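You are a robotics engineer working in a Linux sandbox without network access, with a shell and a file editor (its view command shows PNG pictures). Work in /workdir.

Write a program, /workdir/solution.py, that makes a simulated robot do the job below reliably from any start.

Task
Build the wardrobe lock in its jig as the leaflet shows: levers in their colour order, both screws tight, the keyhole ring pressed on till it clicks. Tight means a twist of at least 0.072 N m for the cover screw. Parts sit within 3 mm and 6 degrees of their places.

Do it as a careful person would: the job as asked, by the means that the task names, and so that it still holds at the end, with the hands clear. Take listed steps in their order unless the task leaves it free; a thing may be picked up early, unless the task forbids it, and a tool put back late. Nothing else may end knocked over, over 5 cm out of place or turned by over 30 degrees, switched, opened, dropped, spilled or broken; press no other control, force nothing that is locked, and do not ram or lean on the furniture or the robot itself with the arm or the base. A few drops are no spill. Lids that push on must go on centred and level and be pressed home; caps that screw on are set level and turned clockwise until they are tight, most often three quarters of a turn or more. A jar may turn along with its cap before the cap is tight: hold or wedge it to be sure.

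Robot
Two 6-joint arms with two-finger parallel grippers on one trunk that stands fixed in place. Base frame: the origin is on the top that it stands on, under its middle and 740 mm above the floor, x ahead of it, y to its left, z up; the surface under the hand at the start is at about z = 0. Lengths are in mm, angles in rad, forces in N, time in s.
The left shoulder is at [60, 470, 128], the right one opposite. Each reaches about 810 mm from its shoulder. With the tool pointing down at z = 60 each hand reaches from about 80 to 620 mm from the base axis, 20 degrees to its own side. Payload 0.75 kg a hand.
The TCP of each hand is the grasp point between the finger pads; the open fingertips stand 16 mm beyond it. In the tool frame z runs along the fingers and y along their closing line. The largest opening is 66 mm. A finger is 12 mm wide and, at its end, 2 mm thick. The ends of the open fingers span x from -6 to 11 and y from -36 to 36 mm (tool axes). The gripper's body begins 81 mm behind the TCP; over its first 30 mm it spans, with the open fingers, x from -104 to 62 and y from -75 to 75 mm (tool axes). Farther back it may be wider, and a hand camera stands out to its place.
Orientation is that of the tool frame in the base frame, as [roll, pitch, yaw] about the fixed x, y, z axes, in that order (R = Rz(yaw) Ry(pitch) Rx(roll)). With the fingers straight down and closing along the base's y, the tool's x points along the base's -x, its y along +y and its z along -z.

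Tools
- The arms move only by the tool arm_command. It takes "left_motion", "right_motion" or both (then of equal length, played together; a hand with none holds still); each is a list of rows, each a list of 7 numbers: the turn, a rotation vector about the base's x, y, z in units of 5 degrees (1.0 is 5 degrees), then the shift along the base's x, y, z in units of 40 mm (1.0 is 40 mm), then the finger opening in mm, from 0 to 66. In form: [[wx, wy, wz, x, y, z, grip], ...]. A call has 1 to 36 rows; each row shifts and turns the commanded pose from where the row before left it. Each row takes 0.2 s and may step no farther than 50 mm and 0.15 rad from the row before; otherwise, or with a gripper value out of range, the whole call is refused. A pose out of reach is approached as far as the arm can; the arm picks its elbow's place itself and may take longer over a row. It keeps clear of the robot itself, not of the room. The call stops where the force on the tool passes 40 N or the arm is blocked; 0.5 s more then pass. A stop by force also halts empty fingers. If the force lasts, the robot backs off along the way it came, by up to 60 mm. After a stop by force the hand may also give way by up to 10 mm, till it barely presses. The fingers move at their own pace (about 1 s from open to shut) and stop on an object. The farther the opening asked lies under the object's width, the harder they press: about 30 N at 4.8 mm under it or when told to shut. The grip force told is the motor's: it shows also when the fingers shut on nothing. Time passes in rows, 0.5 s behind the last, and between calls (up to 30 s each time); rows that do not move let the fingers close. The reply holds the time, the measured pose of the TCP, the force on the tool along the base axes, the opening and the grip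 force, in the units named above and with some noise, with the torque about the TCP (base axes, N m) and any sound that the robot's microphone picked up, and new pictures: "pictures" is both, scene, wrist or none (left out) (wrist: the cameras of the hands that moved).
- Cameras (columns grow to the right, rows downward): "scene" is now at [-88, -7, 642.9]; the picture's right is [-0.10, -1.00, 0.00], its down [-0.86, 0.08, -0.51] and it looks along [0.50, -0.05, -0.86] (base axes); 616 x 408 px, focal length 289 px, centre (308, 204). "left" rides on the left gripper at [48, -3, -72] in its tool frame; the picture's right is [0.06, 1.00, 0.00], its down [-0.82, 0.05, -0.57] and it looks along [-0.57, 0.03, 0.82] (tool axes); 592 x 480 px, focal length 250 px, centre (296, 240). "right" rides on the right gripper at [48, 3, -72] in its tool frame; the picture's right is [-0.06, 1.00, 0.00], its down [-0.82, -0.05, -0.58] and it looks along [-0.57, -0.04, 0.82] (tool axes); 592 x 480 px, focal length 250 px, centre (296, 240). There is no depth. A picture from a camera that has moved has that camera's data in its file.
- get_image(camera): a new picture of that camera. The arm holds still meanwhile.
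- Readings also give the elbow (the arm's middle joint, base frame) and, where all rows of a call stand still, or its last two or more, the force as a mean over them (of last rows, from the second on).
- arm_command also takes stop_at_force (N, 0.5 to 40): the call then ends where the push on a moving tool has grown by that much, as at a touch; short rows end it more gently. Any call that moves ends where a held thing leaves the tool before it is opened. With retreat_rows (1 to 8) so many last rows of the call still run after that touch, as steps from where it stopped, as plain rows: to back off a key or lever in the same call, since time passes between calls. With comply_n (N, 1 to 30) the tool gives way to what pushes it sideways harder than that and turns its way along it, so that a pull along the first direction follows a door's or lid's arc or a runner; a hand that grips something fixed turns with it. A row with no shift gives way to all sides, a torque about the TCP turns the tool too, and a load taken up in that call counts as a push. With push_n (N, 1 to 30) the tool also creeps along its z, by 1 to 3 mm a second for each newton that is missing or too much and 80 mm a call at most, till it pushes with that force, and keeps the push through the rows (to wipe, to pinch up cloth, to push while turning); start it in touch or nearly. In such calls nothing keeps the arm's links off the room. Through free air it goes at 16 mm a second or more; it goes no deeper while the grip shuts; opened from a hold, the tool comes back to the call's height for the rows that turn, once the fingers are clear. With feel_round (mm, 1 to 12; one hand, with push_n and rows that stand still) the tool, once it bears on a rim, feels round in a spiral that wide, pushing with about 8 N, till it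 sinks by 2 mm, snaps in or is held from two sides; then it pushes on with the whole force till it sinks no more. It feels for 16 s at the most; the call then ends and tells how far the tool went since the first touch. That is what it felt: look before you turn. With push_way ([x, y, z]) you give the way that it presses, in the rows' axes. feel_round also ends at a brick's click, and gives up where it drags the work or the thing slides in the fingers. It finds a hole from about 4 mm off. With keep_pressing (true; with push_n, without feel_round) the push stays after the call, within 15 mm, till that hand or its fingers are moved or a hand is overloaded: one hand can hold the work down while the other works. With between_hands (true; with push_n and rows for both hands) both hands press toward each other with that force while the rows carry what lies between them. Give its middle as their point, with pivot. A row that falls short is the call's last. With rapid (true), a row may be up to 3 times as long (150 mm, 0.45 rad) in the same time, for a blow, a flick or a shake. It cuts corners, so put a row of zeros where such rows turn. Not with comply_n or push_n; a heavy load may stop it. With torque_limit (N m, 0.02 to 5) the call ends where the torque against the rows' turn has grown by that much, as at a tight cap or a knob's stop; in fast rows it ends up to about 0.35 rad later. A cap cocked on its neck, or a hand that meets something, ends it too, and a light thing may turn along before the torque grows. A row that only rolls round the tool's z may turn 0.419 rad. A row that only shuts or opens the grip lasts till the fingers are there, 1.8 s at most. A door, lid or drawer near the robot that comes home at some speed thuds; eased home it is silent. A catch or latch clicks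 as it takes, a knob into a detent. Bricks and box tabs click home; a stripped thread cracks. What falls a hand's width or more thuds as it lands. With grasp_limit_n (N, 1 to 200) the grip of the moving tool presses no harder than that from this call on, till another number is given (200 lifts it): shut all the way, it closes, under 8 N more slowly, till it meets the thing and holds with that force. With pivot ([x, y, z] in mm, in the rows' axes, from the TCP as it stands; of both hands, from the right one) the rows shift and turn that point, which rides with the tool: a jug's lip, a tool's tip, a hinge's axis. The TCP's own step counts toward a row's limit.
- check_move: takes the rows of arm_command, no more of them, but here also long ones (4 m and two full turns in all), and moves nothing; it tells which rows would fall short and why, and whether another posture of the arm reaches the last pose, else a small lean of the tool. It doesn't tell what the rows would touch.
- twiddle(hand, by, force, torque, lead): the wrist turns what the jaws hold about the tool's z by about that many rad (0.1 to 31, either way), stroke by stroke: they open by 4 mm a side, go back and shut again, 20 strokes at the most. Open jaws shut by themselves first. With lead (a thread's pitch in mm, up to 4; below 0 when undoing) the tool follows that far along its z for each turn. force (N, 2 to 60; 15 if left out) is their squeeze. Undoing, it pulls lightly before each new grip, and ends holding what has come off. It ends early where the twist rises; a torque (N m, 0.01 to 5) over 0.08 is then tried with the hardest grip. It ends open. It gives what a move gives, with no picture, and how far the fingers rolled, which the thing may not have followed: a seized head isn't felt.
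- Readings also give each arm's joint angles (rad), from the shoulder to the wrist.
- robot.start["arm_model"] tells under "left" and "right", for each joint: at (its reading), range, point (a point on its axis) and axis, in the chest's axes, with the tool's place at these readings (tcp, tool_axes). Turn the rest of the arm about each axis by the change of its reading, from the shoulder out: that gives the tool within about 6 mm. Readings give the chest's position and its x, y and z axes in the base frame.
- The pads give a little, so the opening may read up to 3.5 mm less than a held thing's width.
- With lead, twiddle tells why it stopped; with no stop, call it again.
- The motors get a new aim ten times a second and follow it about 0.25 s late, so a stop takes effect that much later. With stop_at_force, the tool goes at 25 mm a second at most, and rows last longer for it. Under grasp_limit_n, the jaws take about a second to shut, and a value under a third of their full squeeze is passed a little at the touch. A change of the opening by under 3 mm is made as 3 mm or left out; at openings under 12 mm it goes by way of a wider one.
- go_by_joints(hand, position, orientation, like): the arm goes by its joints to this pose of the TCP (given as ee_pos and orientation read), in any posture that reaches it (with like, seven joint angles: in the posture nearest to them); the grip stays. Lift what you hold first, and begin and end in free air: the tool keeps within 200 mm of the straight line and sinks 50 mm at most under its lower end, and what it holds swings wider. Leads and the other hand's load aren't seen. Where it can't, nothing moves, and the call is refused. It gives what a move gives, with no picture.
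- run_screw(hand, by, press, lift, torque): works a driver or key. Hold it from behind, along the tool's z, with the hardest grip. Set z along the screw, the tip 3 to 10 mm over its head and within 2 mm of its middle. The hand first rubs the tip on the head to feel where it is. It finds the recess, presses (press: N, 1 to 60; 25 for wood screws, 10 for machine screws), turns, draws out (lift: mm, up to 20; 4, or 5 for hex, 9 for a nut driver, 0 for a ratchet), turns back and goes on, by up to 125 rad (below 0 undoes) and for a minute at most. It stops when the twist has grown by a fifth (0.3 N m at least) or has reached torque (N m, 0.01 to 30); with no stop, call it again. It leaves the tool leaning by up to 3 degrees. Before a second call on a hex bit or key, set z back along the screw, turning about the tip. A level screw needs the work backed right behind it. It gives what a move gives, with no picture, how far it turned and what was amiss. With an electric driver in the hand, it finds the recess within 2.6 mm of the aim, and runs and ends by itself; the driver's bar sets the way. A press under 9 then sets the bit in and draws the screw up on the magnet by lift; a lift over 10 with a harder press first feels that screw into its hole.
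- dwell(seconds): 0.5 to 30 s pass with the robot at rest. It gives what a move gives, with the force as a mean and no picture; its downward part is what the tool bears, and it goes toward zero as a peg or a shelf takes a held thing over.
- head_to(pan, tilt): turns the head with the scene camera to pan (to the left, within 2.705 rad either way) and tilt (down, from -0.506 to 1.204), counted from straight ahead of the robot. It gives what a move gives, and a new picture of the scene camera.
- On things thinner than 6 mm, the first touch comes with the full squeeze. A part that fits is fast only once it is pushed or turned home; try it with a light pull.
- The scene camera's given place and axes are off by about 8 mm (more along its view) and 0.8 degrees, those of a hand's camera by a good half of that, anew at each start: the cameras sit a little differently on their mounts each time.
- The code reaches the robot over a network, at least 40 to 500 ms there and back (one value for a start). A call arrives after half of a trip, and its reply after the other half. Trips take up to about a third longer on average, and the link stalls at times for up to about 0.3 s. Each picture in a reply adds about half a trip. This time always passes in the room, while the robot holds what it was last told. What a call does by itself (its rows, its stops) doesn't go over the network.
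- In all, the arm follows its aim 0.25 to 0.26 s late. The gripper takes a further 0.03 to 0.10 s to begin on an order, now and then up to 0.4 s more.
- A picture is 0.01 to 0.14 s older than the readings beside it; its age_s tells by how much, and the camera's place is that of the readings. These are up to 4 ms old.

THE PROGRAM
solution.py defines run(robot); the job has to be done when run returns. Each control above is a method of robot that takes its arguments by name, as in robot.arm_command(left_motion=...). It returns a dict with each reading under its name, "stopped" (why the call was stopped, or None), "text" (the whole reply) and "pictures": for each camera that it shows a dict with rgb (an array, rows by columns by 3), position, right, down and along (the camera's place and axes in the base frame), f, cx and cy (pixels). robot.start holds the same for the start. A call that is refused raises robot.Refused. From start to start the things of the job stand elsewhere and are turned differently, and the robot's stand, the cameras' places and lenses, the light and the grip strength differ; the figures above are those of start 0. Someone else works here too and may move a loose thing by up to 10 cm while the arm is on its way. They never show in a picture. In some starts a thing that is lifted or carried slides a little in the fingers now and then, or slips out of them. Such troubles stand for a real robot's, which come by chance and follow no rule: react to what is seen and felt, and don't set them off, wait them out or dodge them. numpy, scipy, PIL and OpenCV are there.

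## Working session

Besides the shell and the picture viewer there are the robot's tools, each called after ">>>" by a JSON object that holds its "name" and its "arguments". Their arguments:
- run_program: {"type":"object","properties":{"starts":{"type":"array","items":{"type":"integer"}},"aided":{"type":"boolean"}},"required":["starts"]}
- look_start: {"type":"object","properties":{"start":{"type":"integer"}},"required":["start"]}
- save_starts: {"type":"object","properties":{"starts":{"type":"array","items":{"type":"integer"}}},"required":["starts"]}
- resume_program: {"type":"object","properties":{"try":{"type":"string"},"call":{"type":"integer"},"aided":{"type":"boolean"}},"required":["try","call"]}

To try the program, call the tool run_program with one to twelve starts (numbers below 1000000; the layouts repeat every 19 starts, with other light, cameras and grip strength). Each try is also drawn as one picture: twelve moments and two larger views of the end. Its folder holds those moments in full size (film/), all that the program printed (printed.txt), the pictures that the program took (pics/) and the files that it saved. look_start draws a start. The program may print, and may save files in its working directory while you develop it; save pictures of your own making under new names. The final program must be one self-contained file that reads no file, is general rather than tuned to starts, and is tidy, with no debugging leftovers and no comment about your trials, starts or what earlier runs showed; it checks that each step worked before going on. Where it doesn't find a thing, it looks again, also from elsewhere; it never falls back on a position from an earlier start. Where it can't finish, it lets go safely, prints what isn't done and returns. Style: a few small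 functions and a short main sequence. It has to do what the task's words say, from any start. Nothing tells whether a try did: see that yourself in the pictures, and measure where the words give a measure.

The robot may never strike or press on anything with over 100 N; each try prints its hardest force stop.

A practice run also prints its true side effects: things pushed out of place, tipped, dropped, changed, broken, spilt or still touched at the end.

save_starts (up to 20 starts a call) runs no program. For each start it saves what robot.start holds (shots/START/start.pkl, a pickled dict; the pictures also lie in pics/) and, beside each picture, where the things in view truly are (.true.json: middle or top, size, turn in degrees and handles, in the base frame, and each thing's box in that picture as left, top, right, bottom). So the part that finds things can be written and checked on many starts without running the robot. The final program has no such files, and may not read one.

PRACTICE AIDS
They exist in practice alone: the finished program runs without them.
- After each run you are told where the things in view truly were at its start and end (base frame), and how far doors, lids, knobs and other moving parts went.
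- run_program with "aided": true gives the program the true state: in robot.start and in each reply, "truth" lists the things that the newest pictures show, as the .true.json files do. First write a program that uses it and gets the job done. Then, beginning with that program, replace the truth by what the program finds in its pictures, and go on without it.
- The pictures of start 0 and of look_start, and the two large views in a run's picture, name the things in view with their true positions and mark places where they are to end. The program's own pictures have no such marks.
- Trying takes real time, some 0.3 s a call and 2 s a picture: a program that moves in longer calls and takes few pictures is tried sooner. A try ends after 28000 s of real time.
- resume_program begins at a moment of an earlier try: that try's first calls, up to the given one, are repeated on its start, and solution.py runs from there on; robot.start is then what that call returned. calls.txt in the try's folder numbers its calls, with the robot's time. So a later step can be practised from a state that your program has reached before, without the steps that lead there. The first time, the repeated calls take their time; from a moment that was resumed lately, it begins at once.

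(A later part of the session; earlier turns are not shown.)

```bash
cd /workdir && cat src/45_arm.py src/50_bench.py src/55_calibrate.py
```

```text
# ---------------------------------------------------------------- the arms

LOW = np.array([-0.9, -0.3, 0.5, -1.4, 0.3, -2.93])
HIGH = np.array([2.3, 1.12, 2.9, 1.4, 2.05, 2.93])
WIND_UP = np.array([0.012, 0.02, 0, 0.015, 0, 0.015])  # loads the joints that hardly turn on the way down
SLACK = np.array([0.005, 0.028, 0.018, 0.008, 0.011, 0.008])  # what friction swallows when a joint turns back
STIFFNESS = np.array([150, 260, 300, 57, 85, 50])  # N m / rad
OPEN = 66


class Unfinished(Exception):
    """The job cannot be taken further."""


class Slipped(Exception):
    """A held thing has left the fingers. The arguments are the arm and the thing's last pose."""


def within_reach(q):
    return bool((q > LOW).all() and (q < HIGH).all())


def raised(T, z):
    return shift(z=z) @ T


class Arm:
    """One arm. Joint angles are as the motors read them; poses are true ones, once calibrated."""

    def __init__(self, robot, hand):
        self.robot, self.hand, self.reply, self.clicked = robot, hand, robot.start, False
        self.chain, self.offsets, self.opening = Chain(robot.start, hand), np.zeros(6), OPEN
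        self.back = np.ones(6)  # the way that each joint would turn to undo the last descent
        self.held = None  # the pose of the held thing in the tool's frame
        self.aim, self.picture = self.read, robot.start["pictures"][hand]
        self.mount = inv(self.tool) @ View(self.picture).camera
        self.home = self.joints(shift(380, -420 * self.chain.sense, 230) @ DOWN)

    @property
    def read(self):
        R = Rotation.from_euler("xyz", self.reply[self.hand + "_orientation"]).as_matrix()
        return self.chain.joints(pose(self.reply[self.hand + "_ee_pos"], R))

    @property
    def tool(self):
        return self.tool_at(self.read)

    @property
    def width(self):
        return self.reply[self.hand + "_width"]

    @property
    def twist(self):
        """The torque against a clockwise turn of the hand."""
        return -self.chain.tool(self.read)[:3, 2] @ self.reply[self.hand + "_wrist_torque"]

    def tool_at(self, q):
        return self.chain.tool(q + self.offsets)

    def joints(self, T):
        return self.chain.joints(T) - self.offsets

    def rows(self, q, count=None):
        """Rows that take the aim to the joint angles q."""
        def steps(n):
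            poses = [self.chain.tool(between) for between in np.linspace(self.aim, q, n + 1)]
            return np.array([np.r_[to_twist(b @ inv(a))[3:] / rad(5), (b - a)[:3, 3] / 40]
                             for a, b in zip(poses, poses[1:])])
        longest = norm(steps(6).reshape(6, 2, 3), axis=2).max(0)
        rows = steps(max(count or 1, int(6 * (longest / (1.55, 0.9)).max()) + 1))
        self.aim = np.array(q)
        return [[*row, self.opening] for row in rows.tolist()]

    def rest(self, count=1):
        return [[0.0] * 6 + [self.opening]] * count

    def send(self, rows, **options):
        """Play the rows. False if they were cut short; the aim is then where the arm stands."""
        for first in range(0, len(rows), 36):
            self.reply = self.robot.arm_command(**{self.hand + "_motion": rows[first:first + 36]}, **options)
            self.clicked |= any("heard" in line and ("snap" in line or "click" in line) for line in self.reply["text"].split("\n"))
            if self.reply["stopped"] or "out of reach" in self.reply["text"]:
                self.aim = self.read
                if self.held is not None and "left the tool" in self.reply["text"]:
                    last, self.held = self.tool @ self.held, None
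                    raise Slipped(self, last)
                return False
        return True

    def grip(self, opening):
        self.opening = float(np.clip(opening, 0, OPEN))
        self.send(self.rest(2))

    def look(self):
        self.picture = self.robot.get_image(camera=self.hand)["pictures"][self.hand]
        return self.view()

    def view(self):
        view = View(self.picture, self.tool @ self.mount)
        mask_fingers(view, self.tool, self.width)
        return view

    def descent(self, T, rise):
        """Rows that come down on T from above, with every joint loaded the way it will go on."""
        top, middle, end = (self.joints(raised(T, z)) for z in (rise, 0.55 * rise, 0))
        self.back = np.where(middle > end - 1e-6, 1, -1)
        return self.rows(top + WIND_UP * self.back, 2) + self.rest() + self.rows(middle, 2) + self.rows(end, 4)

    def settle(self, T, points=(TIP,), tolerance=0.6, rise=32):
        """Come down on T again and again until the points (in the tool's frame) are on their places."""
        for attempt in range(6):
            if not self.send(self.descent(T, rise)):
                return False
            miss = apply(self.tool, points) - apply(T, points)
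            aside = norm(miss[:, :2], axis=1).max()
            if aside < tolerance * (1 + 0.15 * attempt) and -4 < miss[0, 2] < 6 or attempt and aside > 6:
                break
            self.aim += (self.read - self.aim) * max(1 / (attempt + 1.3), 0.4)
        note('  settle', attempt + 1, miss[0])  #D
        self.aim = self.read
        return aside < 6

    def circle(self, radius):
        """Rows that swing the fingertips once round a circle by the wrist alone."""
        start, middle = self.aim, self.aim + SLACK * self.back * (0, 0, 0, 0.5, 0.5, 0)
        turns = [np.array([0, 0, 0, a, b, 0]) / self.chain.hand for a, b in arc(0, 0, radius)[::2]]
        return sum((self.rows(middle + turned) for turned in turns), []) + self.rows(start)

    def lower(self, T, free=0, search=False):
        """Go straight down to T's height, stepwise from free mm above it, or until the hand is held up.

        With search, a hand that is held up circles ever wider for a way in. Returns the height that is left.
        """
        left, stalls = self.tool[2, 3] - T[2, 3], 0
        trace = [left]  #D
        while left > 0.8 and stalls < (7 if search else 3):
            step = max(left - free, np.clip(left, 1.6, 2.5)) if not stalls else 2 if stalls < 3 else 0.8
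            rows = self.rows(self.joints(raised(self.tool_at(self.aim), -step)), int(step / 4) + 1)
            if not self.send(rows + (self.circle(0.7 * stalls) if search and stalls > 1 else [])):
                return self.tool[2, 3] - T[2, 3]
            before, left = left, self.tool[2, 3] - T[2, 3]
            stalls, free = 0 if before - left > 1 else stalls + 1, np.inf
            trace.append(left)  #D
        note('   down', trace)  #D
        return left

    def load(self, force, point=TIP):
        """The lead of the aim that makes the point (in the tool's frame) bear straight down with that force."""
        places, axes, tool = self.chain.frames(self.read + self.offsets)
        return (np.cross(apply(tool, point) - places, (0, 0, -force / 1000)) * axes).sum(1) / STIFFNESS

    def rolling(self, by, point=(0, 0, 0)):
        """Rows that turn the hand clockwise by that many rad, about the line from the wrist to the point."""
        axis, count = unit(np.add(point, (0, 0, self.chain.hand))), int(abs(by) / 0.135) + 1
        step = pose(point) @ from_twist(np.r_[0, 0, 0, axis * by / count]) @ inv(pose(point))
        return sum((self.rows(self.joints(self.tool_at(self.aim) @ step)) for _ in range(count)), [])

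    def slack(self, share):
        """The lead of the aim that takes up so much of the joints' friction on the way up."""
        way = np.tanh((self.joints(raised(self.tool, 10)) - self.read) / 0.003)
        return share * SLACK * way + (1 - way ** 2) * (self.aim - self.read)

    def rest_on_friction(self):
        """Stop pulling downward, so that a jolt does not let the hand sink."""
        self.send(self.rows(self.read + self.slack(0.5)))

    def lift(self, height=32):
        """Go straight up, taking up the joints' slack first."""
        tool, lead, rows = self.tool, self.slack(1), []
        for z in np.linspace(0, height, 5):
            rows += self.rows(np.clip(self.joints(raised(tool, z)) + lead, LOW - 0.1, HIGH + 0.08))
        return self.send(rows)


# ---------------------------------------------------------------- the bench and the ways over it

TRAVEL_HEIGHT = 90
JIG_TOP = 12
APPROACH, RELEASE = 9, 4  # how much wider than a part the fingers open to take it and to let it go
RELAY = 8  # the cost of setting a part down on its way
# Balls round the hand in the tool's frame: x, y, z, radius.
BODY = np.array([(-86, 0, -99, 24), (-86, 0, -125, 24), (-50, 0, -110, 28), (46, 0, -80, 20), (0, 0, -112, 32),
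                 (0, 58, -99, 22), (0, -58, -99, 22), (0, 0, -150, 40), (0, 0, -200, 45),
                 (0, 35, -50, 26), (0, -35, -50, 26), (3, 30, 5, 10), (3, -30, 5, 10)])


class Bench:
    """What is known of the workplace."""

    def __init__(self, robot):
        self.robot, self.arms = robot, [Arm(robot, hand) for hand in ("right", "left")]
        self.jig, self.views, self.dice = None, [], np.random.default_rng(0)
        self.built = {}  # the parts in the lock, with their poses in the jig's frame
        self.leaflets = np.array([(1e4, 0.0)])  # points along the feet of the leaflets, which lean back

    def solids(self, jig=None):
        """The shapes and poses of the jig and of the parts in it."""
        jig = self.jig if jig is None else jig
        return [(JIG, jig)] + [(part.shape, jig @ T) for part, T in self.built.items()]

    def before_leaflets(self, spots):
        nearest = np.abs(self.leaflets[:, 1] - spots[..., 1:2].astype("f4")).argmin(-1)
        return spots[..., 0] < self.leaflets[nearest, 0] + 5

    def room(self, arm, q):
        """How far the arm stays from the leaflets, the mast, its own stand and the things on the table."""
        places, _, tool = arm.chain.frames(q + arm.offsets)
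        x, y, z = np.vstack([apply(tool, BODY[:, :3]), np.linspace(places[3], places[2], 4)]).T
        radius = np.r_[BODY[:, 3], [40] * 4]
        ahead = (self.leaflets[:, :1] + 0.35 * z - x).clip(0) * 0.94
        leaflet = np.sqrt(ahead ** 2 + (self.leaflets[:, 1:] - y) ** 2 + (z - 270).clip(0) ** 2).min(0)
        mast = np.hypot(x, y) - np.where(z < 75, 45, 25)
        stand = np.maximum(np.hypot(x - places[0, 0], y - places[0, 1]) - 100, z - 170)
        table = np.where(np.r_[BODY[:, 2] < -60, [True] * 4], z - 22, 1e3)
        return (np.min([leaflet, mast, stand, table], 0) - radius).min()

    def aloft(self, arm, q):
        """Joint angles over q with the fingertips at the height of travel."""
        tool = arm.tool_at(q)
        tool = raised(tool, max(0, TRAVEL_HEIGHT - apply(tool, TIP)[2]))
        inward = unit((arm.chain.shoulder - tool[:3, 3]) * (1, 1, 0))
        for step in (0, 10, -10, 20, -20, 35, -35, 50, -50):
            if within_reach(above := arm.joints(pose(step * inward) @ tool)):
                return above
        return np.clip(arm.joints(tool), LOW, HIGH)

    def way(self, arm, q):
        """Joint waypoints to q at the height of travel, round the leaflets and the mast."""
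        start, end = self.aloft(arm, arm.aim), self.aloft(arm, q)
        inner = arm.joints(shift(270, -200 * arm.chain.sense, 170) @ DOWN)
        middle = self.aloft(arm, (start + end) / 2)
        corners = [np.r_[inner[:5], roll] for roll in (start[5], end[5])]
        enough = min(25, self.room(arm, start) - 3, self.room(arm, end) - 3)
        for via in ([middle], corners[:1], corners[1:], corners):
            way = [start, *via, end]
            if all(self.room(arm, between) > enough for a, b in zip(way, way[1:]) for between in np.linspace(a, b, 9)):
                break
        return way

    def clear(self, but=None):
        """Send the arms home, all but one."""
        for arm in self.arms:
            if arm is not but and np.abs(arm.aim - arm.home).max() > 0.15:
                arm.send(sum((arm.rows(q) for q in self.way(arm, arm.home)), []))

    def go(self, arm, T):
        """Travel to T and come down on it. False if the move was cut short."""
        self.clear(but=arm)
        top = arm.joints(raised(T, 32))
        near = norm(arm.tool[:2, 3] - T[:2, 3]) < 12 and np.abs(top - arm.aim)[3:].max() < 0.25
        rows = sum((arm.rows(q) for q in ([] if near else self.way(arm, top))), [])
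        if not arm.send(rows + arm.descent(T, 32) + arm.rest()):
            return False
        arm.aim = arm.read
        return True

    def strain(self, arm, T, rise=32):
        """A cost for working at T: infinite if the arm cannot, high if it is cramped there."""
        low, high = arm.joints(T), arm.joints(raised(T, rise))
        if not (within_reach(low) and within_reach(high)):
            return np.inf
        room = self.room(arm, low)
        stretch = max(0, 0.95 - high[2]) ** 2 * 8 + max(0, -0.1 - high[1]) * 6 + 0.03 * low[5] ** 2
        return np.inf if room < 0 else stretch + 6 * np.exp(-room / 10)

    def viewpoints(self, arm, target, distance):
        """Tool poses that show the target clear of the fingers, each with a cost."""
        ray = arm.mount[:3, :3] @ unit(np.array([0, -0.42, 1]))
        for yaw in range(-180, 180, 15):
            for pitch in (-25, -11, 5, 20, 35):
                T = turn("z", yaw) @ turn("y", -pitch) @ DOWN
                T[:3, 3] = target - T[:3, :3] @ (arm.mount[:3, 3] + ray * distance)
                if apply(T, TIP)[2] > 54 and np.isfinite(cost := self.strain(arm, T)):
                    yield cost + 4 * (1 + T[2, :3] @ ray), T


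# ---------------------------------------------------------------- getting to know the bench

def read_scene(bench):
    """Find the jig's middle and the leaflets' feet in a picture from the head."""
    for pan, tilt in ((0, 1.0), (0.3, 0.9), (-0.3, 1.1)):
        view = View(bench.robot.head_to(pan=pan, tilt=tilt)["pictures"]["scene"])
        grid = np.stack(np.meshgrid(np.arange(0, 720, 3), np.arange(-480, 480, 3), [0], indexing="ij"), -1)[:, :, 0]
        warmth = view.sample(view.tint, view.project(grid))[..., 0]
        near = (grid[..., 0] < 450) & (np.abs(grid[..., 1]) < 300)
        warmth -= np.percentile(warmth[near], 60)
        blue = cv2.blur(-warmth.clip(-1, 0), (53, 31)) * near
        if blue.max() > 0.4:
            middle = grid[blue > 0.95 * blue.max()].mean(0)
            pale = (warmth < -0.22) & (grid[..., 0] > middle[0] + 110)
            pale = cv2.morphologyEx(pale.astype("u1"), cv2.MORPH_CLOSE, np.ones((3, 3)))
            pale = cv2.morphologyEx(pale, cv2.MORPH_OPEN, np.ones((9, 51)))
            feet = grid[pale.argmax(0), np.arange(grid.shape[1]), :2][pale.any(0)]
            bench.leaflets = np.vstack([bench.leaflets, feet[::4]])
            return shift(*middle[:2], JIG_TOP)
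    raise Unfinished("the jig was not found")


def adjust(bench, sightings, guess):
    """Fit the jig's pose and each arm's joint offsets and camera mount to the sightings of the jig."""
    about = pose(TIP)
    sigma = np.r_[spread(30, 0.3, 0.05, 8), np.tile(np.r_[0.015, 0.012, 0.012, [0.04] * 3, spread(0.3, 0.3, 0.2, 0.2)], 2)]

    def assume(x):
        x = x * sigma
        bench.jig = guess @ from_twist(x[:6])
        for arm, own in zip(bench.arms, x[6:].reshape(2, 12)):
            arm.offsets, arm.mount = own[:6], about @ from_twist(own[6:]) @ inv(about) @ arm.mount_by_fingers

    def misfit(x):
        assume(x)
        return np.concatenate([weight @ to_twist(inv(bench.jig) @ arm.tool_at(q) @ arm.mount @ seen)
                               for arm, q, seen, weight in sightings] + [x])

    assume(least_squares(misfit, np.zeros(len(sigma)), loss="soft_l1", f_scale=2, ftol=1e-3).x)


def sight_jig(bench, view, first):
    """The jig's fit in the view. An arm's first sighting is sought widely."""
    fit = locate([view], JIG, [bench.jig @ turn("z", a) for a in (-2, 0, 2)], 16, spread(8, 8, 3, 3), heights=(-6, 0, 6))
    if first:
        turned = [bench.jig @ turn("z", a) for a in range(0, 360, 5)]
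        fit = locate([view], JIG, turned, 60, spread(12, 12, 5, 5), keep=6)
    for _ in range(3 if first else int(fit.score < 0.7)):
        leaning = [fit.T @ turn("x", a) @ turn("y", b) for a in (-4, 0, 4) for b in (-4, 0, 4)]
        fit = max(fit, locate([view], JIG, leaning, 16, spread(8, 8, 3, 3), heights=(-8, 0, 8)), key=lambda f: f.score)
    return fit


def calibrate(bench):
    """Look at the jig from several sides with each hand. This places the jig and corrects the arms."""
    rough = bench.jig = read_scene(bench)
    sightings, guess = [], None
    for arm in bench.arms:
        arm.mount_by_fingers = arm.mount
    for arm in bench.arms:
        nominal, mounts, taken, good = arm.mount, [], [], 0
        choices = [c for d in (185, 230) for c in bench.viewpoints(arm, bench.jig[:3, 3], d) if c[0] < 2.5]
        while good < 6:
            if len(taken) == 12 or not choices:
                raise Unfinished(f"the {arm.hand} hand's camera could not make out the jig")
            def novelty(choice):
                q = arm.joints(choice[1])
                return min([norm((q - other) * (3, 2, 2, 2.5, 2.5, 1)) for other in taken], default=0) - 0.4 * choice[0]
            bench.go(arm, max(choices, key=novelty)[1])
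            taken.append(arm.read)
            arm.look()
            mounts.append(find_mount(arm.picture, nominal, arm.width))
            arm.mount = arm.mount_by_fingers = max(mounts, key=lambda mount: mount[1])[0]
            view = arm.view()
            fit = sight_jig(bench, view, first=good == 0)
            if fit.score > 0.58 and fit.count > 100:
                covariance = inv(fit.information + 1e-3 * np.eye(6)) + np.diag(spread(0.15, 0.15, 0.05, 0.05) ** 2)
                sightings.append((arm, arm.read, inv(view.camera) @ fit.T, np.linalg.cholesky(inv(covariance)).T))
                guess = shift(*fit.T[:2, 3], JIG_TOP) @ turn("z", yaw_of(fit.T)) if guess is None else guess
                adjust(bench, sightings, guess)
                good += 1
    bench.leaflets += (bench.jig - rough)[:2, 3].clip(-20, 20)


def survey(bench, distance=300):
    """Take pictures until the whole table in front of the robot has been seen."""
    spots = np.stack(np.meshgrid(np.arange(-40, 560, 20), np.arange(-500, 370, 20), [0]), -1).reshape(-1, 3)
    spots = spots[bench.before_leaflets(spots) & (norm(spots, axis=1) > 70) & (norm(spots - bench.arms[0].chain.shoulder, axis=1) > 190)]
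    bench.views = []
    for arm in bench.arms:
        bench.clear(but=arm)
        arm.grip(OPEN)
        own = spots[spots[:, 1] * arm.chain.sense < 15]
        probe, choices = arm.view(), []
        for target in own[bench.dice.choice(len(own), 14)]:
            for cost, T in sorted(bench.viewpoints(arm, target, distance), key=lambda choice: choice[0])[:12]:
                probe.camera = T @ arm.mount
                seen = probe.sees(own) & (norm(own - probe.eye, axis=1) < 1.3 * min(distance, probe.eye[2]))
                choices.append((seen, T))
        unseen = np.ones(len(own), bool)
        for _ in range(8):
            seen, T = max(choices, key=lambda choice: (choice[0] & unseen).sum())
            if (seen & unseen).sum() < 3:
                break
            bench.go(arm, T)
            bench.views.append(arm.look())
            unseen &= ~seen
    return bench.views
```

```bash
cd /workdir && cat src/60_find.py src/65_plan.py
```

```text
# ---------------------------------------------------------------- finding the parts

TABLE = np.stack(np.meshgrid(np.arange(-100, 620, 2), np.arange(-600, 420, 2), [0]), -1)[:, :, 0]


def painted_spots(view, part, allowed):
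    """Allowed places that show a patch of the part's paint and size amid bare wood: score, place and yaw."""
    spots = TABLE + (0, 0, np.mean(part.levels) + apply(part.rests[0], part.middle)[2])
    pixels = view.project(spots)
    like = view.likeness(part.paint, spots).astype("f4")
    known = view.sample(view.free, pixels, cv2.INTER_NEAREST) * allowed
    other = np.where(known, (norm(view.sample(view.contrast, pixels)[..., :2], axis=2) / 0.25).clip(0, 1), 0.3)
    line = np.arange(-(part.size[0] // 4) - 7, part.size[0] // 4 + 8) * 2
    cells, scores = np.stack(np.meshgrid(line, line, [0]), -1)[:, :, 0], []
    for yaw in range(0, 180, 10 if part.size[0] > 50 else 30):
        outside = norm((np.abs(apply(turn("z", -yaw), cells))[..., :2] + 3 - np.array(part.size) / 2).clip(0), axis=2) - 3
        patch, band = outside < 0, (outside > 4) & (outside < 10)
        scores.append(cv2.filter2D(like, -1, patch / patch.sum()) * (1 - 0.8 * cv2.filter2D(other.astype("f4"), -1, band / band.sum())) ** 2)
    score = np.max(scores, 0)
    if part.shape is SCREW:
        score = 0.4 * score + view.sample(view.specks, pixels)
    score = score * allowed * np.minimum(1, 330 / norm(spots - view.eye, axis=2)) ** 2
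    peaks = (score > 0.005) & (score == cv2.dilate(score, np.ones((9, 9))))
    return list(zip(score[peaks], spots[peaks], np.argmax(scores, 0)[peaks] * 180 / len(scores)))


def judge(views, part, fit):
    """Add to a fit how sure it is to be the part, from its edges and its paint."""
    patch, fit.belief = apply(fit.T, part.patch), 0.0
    for view in views:
        if (shown := view.sees(patch)).sum() > 2:
            paint = view.likeness(part.paint, patch[None])[0, shown].mean()
            tint = np.median(view.sample(view.contrast, view.project(patch[None]))[0, shown], 0)
            nearest = min(LEVERS, key=lambda lever: norm((tint - lever[2]) * (1, 1, 0.6)))[0]
            if "lever" not in part.name or nearest in part.name:
                fit.belief = max(fit.belief, fit.score * min(1, paint / 0.35, fit.count / 40) ** 0.5 * np.mean(shown) ** 0.2)
    return fit


def recognise(views, part, spot, yaw):
    """The part's best fit with its paint about the spot and its length about the yaw, either way round."""
    sigma = spread(3, 2, 1, 8) if part.round and not part.fallen else spread(4, 4, 3, 3)
    large, fits = part.size[0] > 50, []
    span = 60 if large and part.fallen else 4 + 0.2 * part.size[0] + 8 * part.fallen
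    for rest in part.rests:
        middle = apply(rest, part.middle)
        yaws = [0] if part.round and abs(rest[2, 2]) > 0.999 else np.arange(0, 360, 15 if part.round else 5)
        yaws = [a for a in yaws if part.fallen or not large or abs((a - yaw + 90) % 180 - 90) < 23]
        for level in part.levels:
            place = pose(views[0].on_plane(views[0].project(spot), level + middle[2]))
            guesses = [place @ turn("z", a) @ pose(-middle) @ rest for a in yaws]
            fits.append(locate(views, part.shape, guesses, span, sigma))

    def leant(fit):
        about = pose(part.middle)
        while part.leans:
            other = locate(views, part.shape, [fit.T @ about @ lean @ inv(about) for lean in part.leans], 5, sigma, (), (-4, 0, 4), 4)
            if other.merit < fit.merit + 0.01:
                break
            fit = other
        return judge(views, part, fit)
    return max(map(leant, sorted(fits, key=lambda fit: -fit.merit)[:1 + 4 * part.fallen]), key=lambda fit: fit.belief * fit.merit)


def candidates(part, views, allowed):
    """Fits of the part at the likeliest places in the views, the most convincing first."""
    spots = sorted(((*spot, view) for view in views for spot in painted_spots(view, part, allowed)), key=lambda s: -s[0])
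    doubtful = []
    for score, spot, yaw, view in spots[:30]:
        fit = recognise([view], part, spot, yaw)
        if fit.belief > part.plain + 0.18:
            yield fit
        else:
            doubtful.append((fit.belief ** 3 * score, fit))
    yield from (fit for _, fit in sorted(doubtful, key=lambda pair: -pair[0]))


def look_at(bench, arm, spot, distance=150, count=2):
    """Views of the spot, from above and then from aside."""
    choices, views = list(bench.viewpoints(arm, spot, distance)), []
    arm.opening = OPEN

    def cost(choice):
        ray = unit(apply(choice[1], arm.mount[:3, 3]) - spot)
        apart = min([norm(ray - unit(view.eye - spot)) for view in views] + [0.55])
        return choice[0] - 4 * apart + 0.1 * norm(arm.joints(choice[1]) - arm.aim)
    while choices and len(views) < count:
        bench.go(arm, min(choices, key=cost)[1])
        views.append(arm.look())
    return views


def without_lock(bench, view):
    """Mask the edges of the jig and of what is built in it."""
    solids, view.fields = bench.solids(sight_lock(bench, view)[0]), {}
    for shape, T in solids:
        points, tangents = visible_edges(view, shape, T, solids, cropped=False)
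        ends = [view.project(apply(T, points + k * shape.step * tangents)) for k in (-0.5, 0.5)]
        cv2.polylines(view.free, np.int32(np.stack(ends, 1).round()), False, 0, 3)
    return view


def inspect(bench, arm, part, spot, allowed, fallen):
    """Look closely at the spot. Returns the part's best fit about there."""
    views, best = look_at(bench, arm, spot), judge([], part, Fit(pose(spot)))
    views = [without_lock(bench, view) for view in views] if fallen else views
    near = allowed & (norm((TABLE - spot)[..., :2], axis=2) < 45 + 25 * fallen)
    spots = sorted(painted_spots(views[0], part, near), key=lambda s: -s[0])[:3] if views else []
    for kind in [part] + [tumbled(part)] * fallen:
        for score, place, yaw in spots:
            if score > 0.5 * spots[0][0] and best.belief < part.plain + 0.18:
                best = max(best, recognise(views, kind, place, yaw), key=lambda fit: fit.belief)
    note('inspect', part.name, fallen, best.belief, 'tilt', tilt_of(best.T), err(part, best.T), true(part) * fallen)  #D
    return best


def open_table(bench, with_jig=False):
    """The cells of the table where loose things may lie."""
    on_jig = (np.abs(apply(inv(bench.jig), TABLE))[..., :2] < (91, 53)).all(2)
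    on_stand = norm((TABLE - bench.arms[0].chain.shoulder)[..., :2], axis=2) < 110
    return bench.before_leaflets(TABLE) & (norm(TABLE, axis=2) > 55) & (~on_jig | with_jig) & ~on_stand


def find(bench, part, last=None):
    """The pose of a loose part. It is sought where it last was or in the survey, then in new surveys."""
    fallen = last is not None
    allowed, views = open_table(bench, fallen), bench.views
    if fallen:
        arm, spot = handiest(bench, part, last), np.minimum(apply(last, part.middle), (1e4, 1e4, 20))
        if (fit := inspect(bench, arm, part, spot, allowed, fallen)).belief > part.plain:
            return fit.T
        views = look_at(bench, arm, spot, 270)
    for attempt in range(4):
        if attempt:
            views = survey(bench, 330 - 30 * attempt)
        tried = []
        for guess in candidates(part, [without_lock(bench, view) for view in views] if fallen else views, allowed):
            spot = apply(guess.T, part.middle)
            if all(norm(spot - other) > 25 for other in tried):
                tried.append(spot)
                if (fit := inspect(bench, handiest(bench, part, guess.T), part, spot, allowed, fallen)).belief > part.plain:
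                    return fit.T
            if len(tried) > attempt + 1:
                break
    raise Unfinished(f"the {part.name} was not found")


# ---------------------------------------------------------------- choosing a grasp

def grasp_pose(part, yaw, pitch):
    """The tool's pose in the part's frame, turned about the part's axis and pitched about the closing line."""
    return pose(part.grip) @ turn("z", yaw) @ turn("y", pitch) @ DOWN @ pose((0, 0, part.depth) - TIP)


def grasps(part, T):
    """The ways to grip the part as it lies, each with a cost."""
    if part is DRIVER:
        return [(grasp_pose(part, roll, pitch), (roll / 18) ** 2 + ((pitch - 79) / 18) ** 2)
                for roll in (0, -12, 12, -24, 24) for pitch in range(71, 120, 8)]
    if not part.round:
        return [(pose(aside) @ grasp_pose(part, yaw, pitch), (pitch / 25) ** 2 + 1.5 * (yaw > 0) * (part.width == 19))
                for aside in [(0, 0, 0), *part.holds] for yaw in (0, 180) for pitch in (0, -8, 8, -16, 16, -24, 24, -32, 32)]
    if tilt_of(T) < 30:
        part = replace(part, depth=1.2) if part.shape is SCREW else part
        return [(grasp_pose(part, yaw, pitch), (pitch / 25) ** 2) for yaw in range(0, 360, 15) for pitch in (0, -10, 10, -20, 20, -30, 30)]
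    if tilt_of(T) > 150:
        return [(grasp_pose(part, yaw, pitch), 0) for yaw in range(0, 360, 15) for pitch in (-150, 150)]
    up = np.degrees(np.arctan2(T[2, 1], T[2, 0]))
    return [(grasp_pose(part, up + roll + 180 * (side < 0), side * pitch), (roll / 20) ** 2 + min(4, ((pitch - 42) / 15) ** 2) + 0.8 * (side < 0))
            for roll in (0, -12, 12, -24, 24) for side in (1, -1) for pitch in range(30, 91, 5)]


def clash(tool, part, solids, play):
    """How much higher the tool has to stay for the fingers, opened by play, to clear the solids."""
    points = apply(tool, np.vstack([finger_points(part.width + more) for more in (1.5, play)]))
    return max(0, *(shape.depth(apply(inv(T), points)) for shape, T in solids))


def seats(bench, part):
    return [bench.jig @ part.seat @ turn("z", yaw) for yaw in (range(0, 360, 15) if part.round else [0])]


def placing(bench, arm, part, grasp):
    """The cheapest way to seat the part that is held so: cost and the tool's pose."""
    if part is DRIVER:
        return 0, None
    best = np.inf, None
    for seat in seats(bench, part) if norm(apply(grasp, TIP) - part.grip) < part.depth + 7 else ():
        tool = seat @ grasp
        cost = bench.strain(arm, tool, 32 + part.entry)
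        if cost < best[0]:
            cost += 0.3 * clash(tool, part, bench.solids(), RELEASE)
            best = min(best, (cost, tool), key=lambda pair: pair[0])
    return best


def plans(bench, part, T, failed=()):
    """The ways to take the part from T to its seat, cheapest first: cost, arm and grasp."""
    found, known = [], {}
    for arm in bench.arms[:1] if part is DRIVER else bench.arms:
        for grasp, cost in grasps(part, T):
            tool = T @ grasp
            cost += bench.strain(arm, tool, 55)
            if np.isfinite(cost):
                cost += 0.5 * clash(tool, part, bench.solids() + [(TRAYS, bench.jig)], APPROACH)
                cost += sum(2 * np.exp(-norm(to_twist(inv(other) @ tool) / spread(30, 30, 15, 15)) ** 2) for other in failed)
                key = arm, round(grasp[2, 0], 2) if part.round else grasp.tobytes()
                if key not in known:
                    known[key] = placing(bench, arm, part, grasp)[0]
                found.append((cost + min(known[key], RELAY), arm, grasp))
    return sorted(found, key=lambda plan: plan[0])


def handiest(bench, part, T):
    """The arm that is best placed to take the part."""
    ways = plans(bench, part, T)
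    return ways[0][1] if ways else min(bench.arms, key=lambda arm: norm(arm.chain.shoulder - T[:3, 3]))
```

```bash
cd /workdir && cat src/70_handle.py src/80_driver.py
```

```text
# ---------------------------------------------------------------- taking and seating a part

def holding(arm, part):
    return -min(4, 0.2 * part.width) < arm.width - part.width < min(3.5, 0.15 * part.width)


def take(bench, arm, part, T, grasp):
    """Pick the part up. False if that failed and the hand is empty and clear."""
    arm.opening = min(OPEN, part.width + APPROACH)
    bench.go(arm, raised(T @ grasp, 26))
    view = arm.look()
    fit = locate([view], part.shape, [T], 12, spread(4, 1, 1, 3), bench.solids())
    note(' hover', fit.score, fit.count, (fit.T - T)[:3, 3])  #D
    if fit.score < part.plain - 0.08:
        return False
    tool = fit.T @ grasp
    if arm.settle(raised(tool, 18), tolerance=0.9) and (left := arm.lower(tool, 2)) < part.depth + 0.5:
        arm.rest_on_friction()
        arm.grip(0)
        note(' grip', left, arm.width, (inv(tool) @ arm.tool)[:3, 3])  #D
        if holding(arm, part):
            held = inv(arm.tool) @ fit.T
            arm.held = shift(y=-apply(held, part.grip)[1]) @ held
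            if not (arm.lift(40) and holding(arm, part)):
                raise Slipped(arm, fit.T)
            return True
        arm.grip(part.width + APPROACH)
    else: note(' blocked', (inv(tool) @ arm.tool)[:3, 3])  #D
    arm.lift(40)
    return False


def bare_spots(bench):
    """Places in the middle of the table, those that look the most like bare wood first."""
    clutter = np.ones(TABLE.shape[:2], "f4")
    for view in bench.views:
        pixels = view.project(TABLE)
        seen = open_table(bench) & (view.sample(view.free, pixels) > 0) & (norm(TABLE - view.eye, axis=2) < 450)
        clutter[seen] = np.minimum(clutter, norm(view.sample(view.contrast, pixels), axis=2))[seen]
    for _, _, (low, _, high, _) in TRAYS.slabs:
        at = apply(inv(bench.jig), TABLE)[..., :2]
        clutter[((at > low) & (at < high)).all(2)] = 1
    clutter = cv2.dilate(cv2.blur(clutter, (3, 3)), np.ones((31, 31))) + (norm(TABLE - (260, 0, 0), axis=2) / 900) ** 2
    return TABLE[::20, ::20].reshape(-1, 3)[clutter[::20, ::20].ravel().argsort()]


def let_go(arm, opening):
    arm.rest_on_friction()
    arm.held = None
    arm.grip(opening)
    arm.lift(45)


def layings(part, held):
    """The ways to lay the held part on the table with the hand on top, each with a cost.

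    A round part may also be let go aslant, to fall on its side.
    """
    for tilt, cost in [(0, 0)] * (part.shape is not SCREW) + [(tilt_of(part.rests[0]) or 90, 0), (125, 20)] * part.round:
        turns = [turn("y", tilt) @ turn("z", spin) for spin in range(0, 360 if tilt else 1, 10)]
        R = min(turns, key=lambda R: (R @ inv(held))[2, 2])
        yield pose(-apply(R, part.middle) * (1, 1, 0)) @ resting(part, R), cost


def set_down(bench, arm, part):
    """Lay the held part where it can be taken in a better way. Returns its new pose."""
    def cost(choice):
        strain = bench.strain(arm, choice[0] @ inv(arm.held), 55)
        return choice[1] + strain + (min((plan[0] for plan in plans(bench, part, choice[0])), default=30) if strain < 3 else 50)
    choices = [(pose(spot) @ turn("z", yaw) @ lying, extra) for spot in bare_spots(bench)[:4]
               for lying, extra in layings(part, arm.held) for yaw in range(0, 360, 45)]
    place = min(choices, key=cost)[0]
    note(' relay', cost((place, 0)), place[:3, 3], tilt_of(place))  #D
    if not np.isfinite(cost((place, 0))):
        raise Unfinished(f"the {part.name} could not be turned the right way up")
    bench.go(arm, raised(place @ inv(arm.held), 25))
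    arm.lower(place @ inv(arm.held), 4)
    let_go(arm, part.width + APPROACH)
    return place


def fetch(bench, part, last=None):
    """Pick the part up in a way that suits its use. Returns the arm and where the part lay."""
    failed = []
    for attempt in range(8):
        last = find(bench, part, last)
        if not (ways := plans(bench, part, last, failed)):
            break
        cost, arm, grasp = ways[0]
        note(' plan', arm.hand, cost, np.degrees(np.arctan2(grasp[2, 0], -grasp[2, 2])))  #D
        if not take(bench, arm, part, last, grasp):
            failed.append(last @ grasp)
        elif placing(bench, arm, part, inv(arm.held))[0] < RELAY * (1 + attempt):
            return arm, last
        else:
            last = set_down(bench, arm, part)
    raise Unfinished(f"the {part.name} could not be picked up")


def sight_lock(bench, view, hand=()):
    """The poses of the jig and of the lock's frame in the view, the latter by the case and the cover if they are there."""
    fit = locate([view], JIG, [bench.jig], 5, spread(2, 1, 0.5, 1), bench.solids()[1:] + list(hand), keep=2)
    jig = lock = fit.T
    for part, T in bench.built.items():
        if part.shape in (CASE, COVER):
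            others = [solid for solid in bench.solids(jig) if solid[0] is not part.shape] + list(hand)
            T = fit_edges([view], part.shape, jig @ T, spread(0.4, 0.2, 0.15, 0.3), others, (2, 1.5, 1, 1, 0.7, 0.7)).T
            lock = T @ inv(part.seat)
    return jig, lock


def sight_held(arm, view, part):
    """Correct the part's pose in the fingers, where it may have slid or swivelled."""
    if not holding(arm, part):
        raise Slipped(arm, arm.tool @ arm.held)
    T, about = arm.tool @ arm.held, arm.tool @ pose(apply(arm.held, part.grip))
    swivel = 0.1 if part.shape is SCREW else 1  # a screw is seen end on, which tells nothing of its lean
    sigma = [1.5, 0.7, 0.8, *rad([1.5, 1.5, 3]) * swivel]

    def merit(fit):
        slide = to_twist(inv(about) @ fit.T @ inv(T) @ about) / [3, 0.7, 3, *rad([2, 15 * swivel, 4])]
        return fit.merit - 0.04 * norm(slide)
    fits = [fit_edges([view], part.shape, T, sigma, reaches=(reach, 2, 1.5, 1, 1, 0.7, 0.7), about=about) for reach in (2, 4)]
    if max(fits, key=merit).score < part.plain + 0.12:
        slid = [about @ shift(x, 0, z) @ turn("y", a * swivel) @ inv(about) @ T
                for x in (-3, 0, 3) for z in (-3, 0, 3) for a in range(-24, 25, 6)]
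        fits += [fit_edges([view], part.shape, guess, sigma, reaches=(2, 1.5, 1, 1, 0.7, 0.7), about=about)
                 for guess in search_edges(view, part.shape, slid, lattice(1.2, 0.6), keep=5)]
    fit = max(fits, key=merit)
    note(' held', fit.score, fit.count, tw(inv(about) @ fit.T @ inv(T) @ about), true(part))  #D
    arm.held = inv(arm.tool) @ fit.T


def line_up(bench, arm, part, seat):
    """Bring the held part just over its seat. Returns the tool's pose at the seat."""
    for attempt in range(3):
        view = arm.look()
        sight_held(arm, view, part)
        goal = sight_lock(bench, view, [(part.shape, arm.tool @ arm.held)])[1] @ seat @ inv(arm.held)
        keys = apply(arm.held, part.keys)
        miss = apply(arm.tool, keys) - apply(goal, keys)
        note(' miss', miss.ravel())  #D
        if attempt and norm(miss[:, :2], axis=1).max() < 1.6 * part.play:
            break
        arm.settle(raised(goal, part.entry + 9), keys, tolerance=part.play)
    return goal


def slide_on(bench, arm, part, seat):
    """Lower the held part onto its pins, as far as the fingers have room. True once it is on."""
    for _ in range(4):
        goal = line_up(bench, arm, part, seat)
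        short = clash(goal, part, bench.solids(), RELEASE)
        left = arm.lower(raised(goal, short), part.entry - short, search=True)
        note(' lower', short, left, (apply(arm.tool @ arm.held, part.keys) - apply(goal @ arm.held, part.keys))[:, :2].ravel())  #D
        if left < min(3, 0.3 * part.entry):
            return True
        arm.lift(20)
    return False


def feel_in(bench, arm, screw, seat):
    """Touch the cover with the held screw, then seek its hole until it sinks well below that. True once it is in."""
    goal = line_up(bench, arm, screw, shift(y=7) @ seat)
    sunk = raised(goal, arm.lower(goal, screw.entry + 2) - 4.4)
    for _ in range(5):
        arm.lift(15)
        goal = line_up(bench, arm, screw, seat)
        left = arm.lower(sunk, 6, search=True)
        arm.look(); note(' lower', left, (sunk - goal)[2, 3], (arm.tool @ arm.held - goal @ arm.held)[:2, 3], screws())  #D
        if left < 1:
            return True
    arm.lift(15)
    return False


def put(bench, arm, part):
    """Carry the held part to its seat and set it in. False if it would not go in."""
    tool = placing(bench, arm, part, inv(arm.held))[1]
    seat = part.seat @ turn("z", yaw_of(inv(bench.jig) @ tool @ arm.held) * part.round)
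    bench.go(arm, raised(tool, part.entry + 14))
    return (feel_in if part.shape is SCREW else slide_on)(bench, arm, part, seat)


def shows_through(view, shape, T, solids):
    """How plainly the view shows the solids' edges that the shape would hide at T."""
    found = [np.zeros(20)]
    for other, place in solids:
        points, tangents = visible_edges(view, other, place, solids)
        hidden = shape.hides(apply(inv(T) @ place, points), apply(inv(T), view.eye))
        if hidden.any():
            offset, strength, _ = edge_terms(view, points[hidden], tangents[hidden], place, 1)
            found.append(strength * np.exp(-0.5 * offset ** 2))
    return np.concatenate(found).mean()


def sight_seat(bench, arm, part):
    """Look at the part's seat from aslant. Returns the part's fit there, and the poses of the jig and the seat."""
    arm.opening = OPEN
    target = apply(bench.jig @ part.seat, part.middle)

    def cost(choice):
        ray = unit(apply(choice[1], arm.mount[:3, 3]) - target)
        return choice[0] + 12 * abs(ray[2] - 0.88) + 0.2 * norm(arm.joints(choice[1]) - arm.aim)
    bench.go(arm, min(bench.viewpoints(arm, target, 150), key=cost)[1])
    view = arm.look()
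    jig, lock = sight_lock(bench, view)
    seat = lock @ part.seat
    fit = locate([view], part.shape, [seat], 1, spread(0.7, 2, 2, 3), bench.solids(jig), np.arange(0, part.entry + 2, 1.5))
    note('  through', shows_through(view, part.shape, fit.T, bench.solids(jig)))  #D
    if part.shape is COVER and shows_through(view, COVER, fit.T, bench.solids(jig)) > 0.45:
        fit.score = 0
    return judge([view], part, fit), jig, seat


def install(bench, part):
    """Put the part in its place and see that it sits there."""
    last = None
    for _ in range(6):
        try:
            arm, last = fetch(bench, part, last)
            if not put(bench, arm, part):
                last = set_down(bench, arm, part)
                continue
            last = arm.tool @ arm.held
        except Slipped as slip:
            arm, last = slip.args
            arm.held = None
        let_go(arm, part.width + RELEASE)
        if norm(last[:2, 3] - (bench.jig @ part.seat)[:2, 3]) < 15:
            fit, jig, seat = sight_seat(bench, arm, part)
            off = apply(fit.T, part.middle) - apply(seat, part.middle)
            note('seated', fit.score, fit.belief, off, tw(inv(seat) @ fit.T)[3:], true(part))  #D
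            if (fit.belief if "lever" in part.name else fit.score) > 0.55 and norm(off) < 2.5 and tilt_of(inv(seat) @ fit.T) < 6:
                bench.built[part] = inv(jig) @ (seat if part.shape is SCREW else fit.T)
                checkpoint(bench, part.name)  #D
                return
    raise Unfinished(f"the {part.name} could not be seated")


# ---------------------------------------------------------------- the screwdriver

def pitch_of(held):
    """The angle between the held driver and the tool's axis."""
    return np.degrees(np.arctan2(held[0, 2], -held[2, 2]))


def swing(bench, arm, corner, start, end):
    """Set the driver's tip in the corner and move the hand on an arc about it, so that the driver
    swivels between the loosened pads. start and end are its lean from upright and the grasp's pitch."""
    poses = [corner @ turn("y", -lean) @ grasp_pose(DRIVER, 0, pitch) for lean, pitch in np.linspace(start, end, 9)]
    behind = pose(-10 * corner[:3, 0]) @ poses[0]
    bench.go(arm, raised(behind, 30))
    arm.settle(behind, tolerance=2)
    arm.send(sum((arm.rows(arm.joints(T), 4) for T in poses), []), grasp_limit_n=12)
    note('  swung', tw(inv(poses[-1]) @ arm.tool), arm.width)  #D
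    arm.send(arm.rest(5), grasp_limit_n=200)


def sight_driver(arm):
    """Correct the driver's pose in the fingers."""
    about, T = arm.tool @ pose(apply(arm.held, DRIVER.grip)), arm.tool @ arm.held
    slid = [about @ shift(x, 0, z) @ turn("y", a) @ turn("x", b) @ inv(about) @ T
            for x in (-6, -3, 0, 3) for z in (-4, 0, 4) for a in range(-8, 9, 2) for b in (-2, 0, 2)]
    fit = locate([arm.look()], SCREWDRIVER, slid, 1.5, spread(1.5, 1.5, 3, 3), keep=6)
    arm.held = inv(arm.tool) @ fit.T
    note(' driver', fit.score, fit.count, arm.held[:3, 3], apply(arm.held, DRIVER.grip))  #D


def ready_driver(bench):
    """Take the driver and stand it up along the tool's axis against the case's wall.

    Returns the arm, and where and how the driver was first gripped.
    """
    arm, home = fetch(bench, DRIVER)
    first, pitch = arm.held, pitch_of(arm.held)
    swing(bench, arm, bench.jig @ DRIVER.seat, (pitch - 38, pitch), (0, -1.2))
    arm.send(arm.rows(arm.joints(pose(12 * bench.jig[:3, 0]) @ raised(arm.tool, 4)), 2))
    arm.lift(45)
    arm.held = shift(-3, 0, -2) @ inv(grasp_pose(DRIVER, 0, 0))
    sight_driver(arm)
    return arm, (home, first)


def return_driver(bench, arm, home, first):
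    """Lay the driver down where it was."""
    grasp = home @ inv(first)
    roll = np.degrees(np.arcsin(grasp[2, 1]))
    corner = shift(*home[:2, 3], 3) @ turn("z", np.degrees(np.arctan2(-home[1, 2], -home[0, 2]))) @ turn("x", roll)
    swing(bench, arm, corner, (20, pitch_of(arm.held)), (85, pitch_of(first)))
    let_go(arm, DRIVER.width + APPROACH)
```

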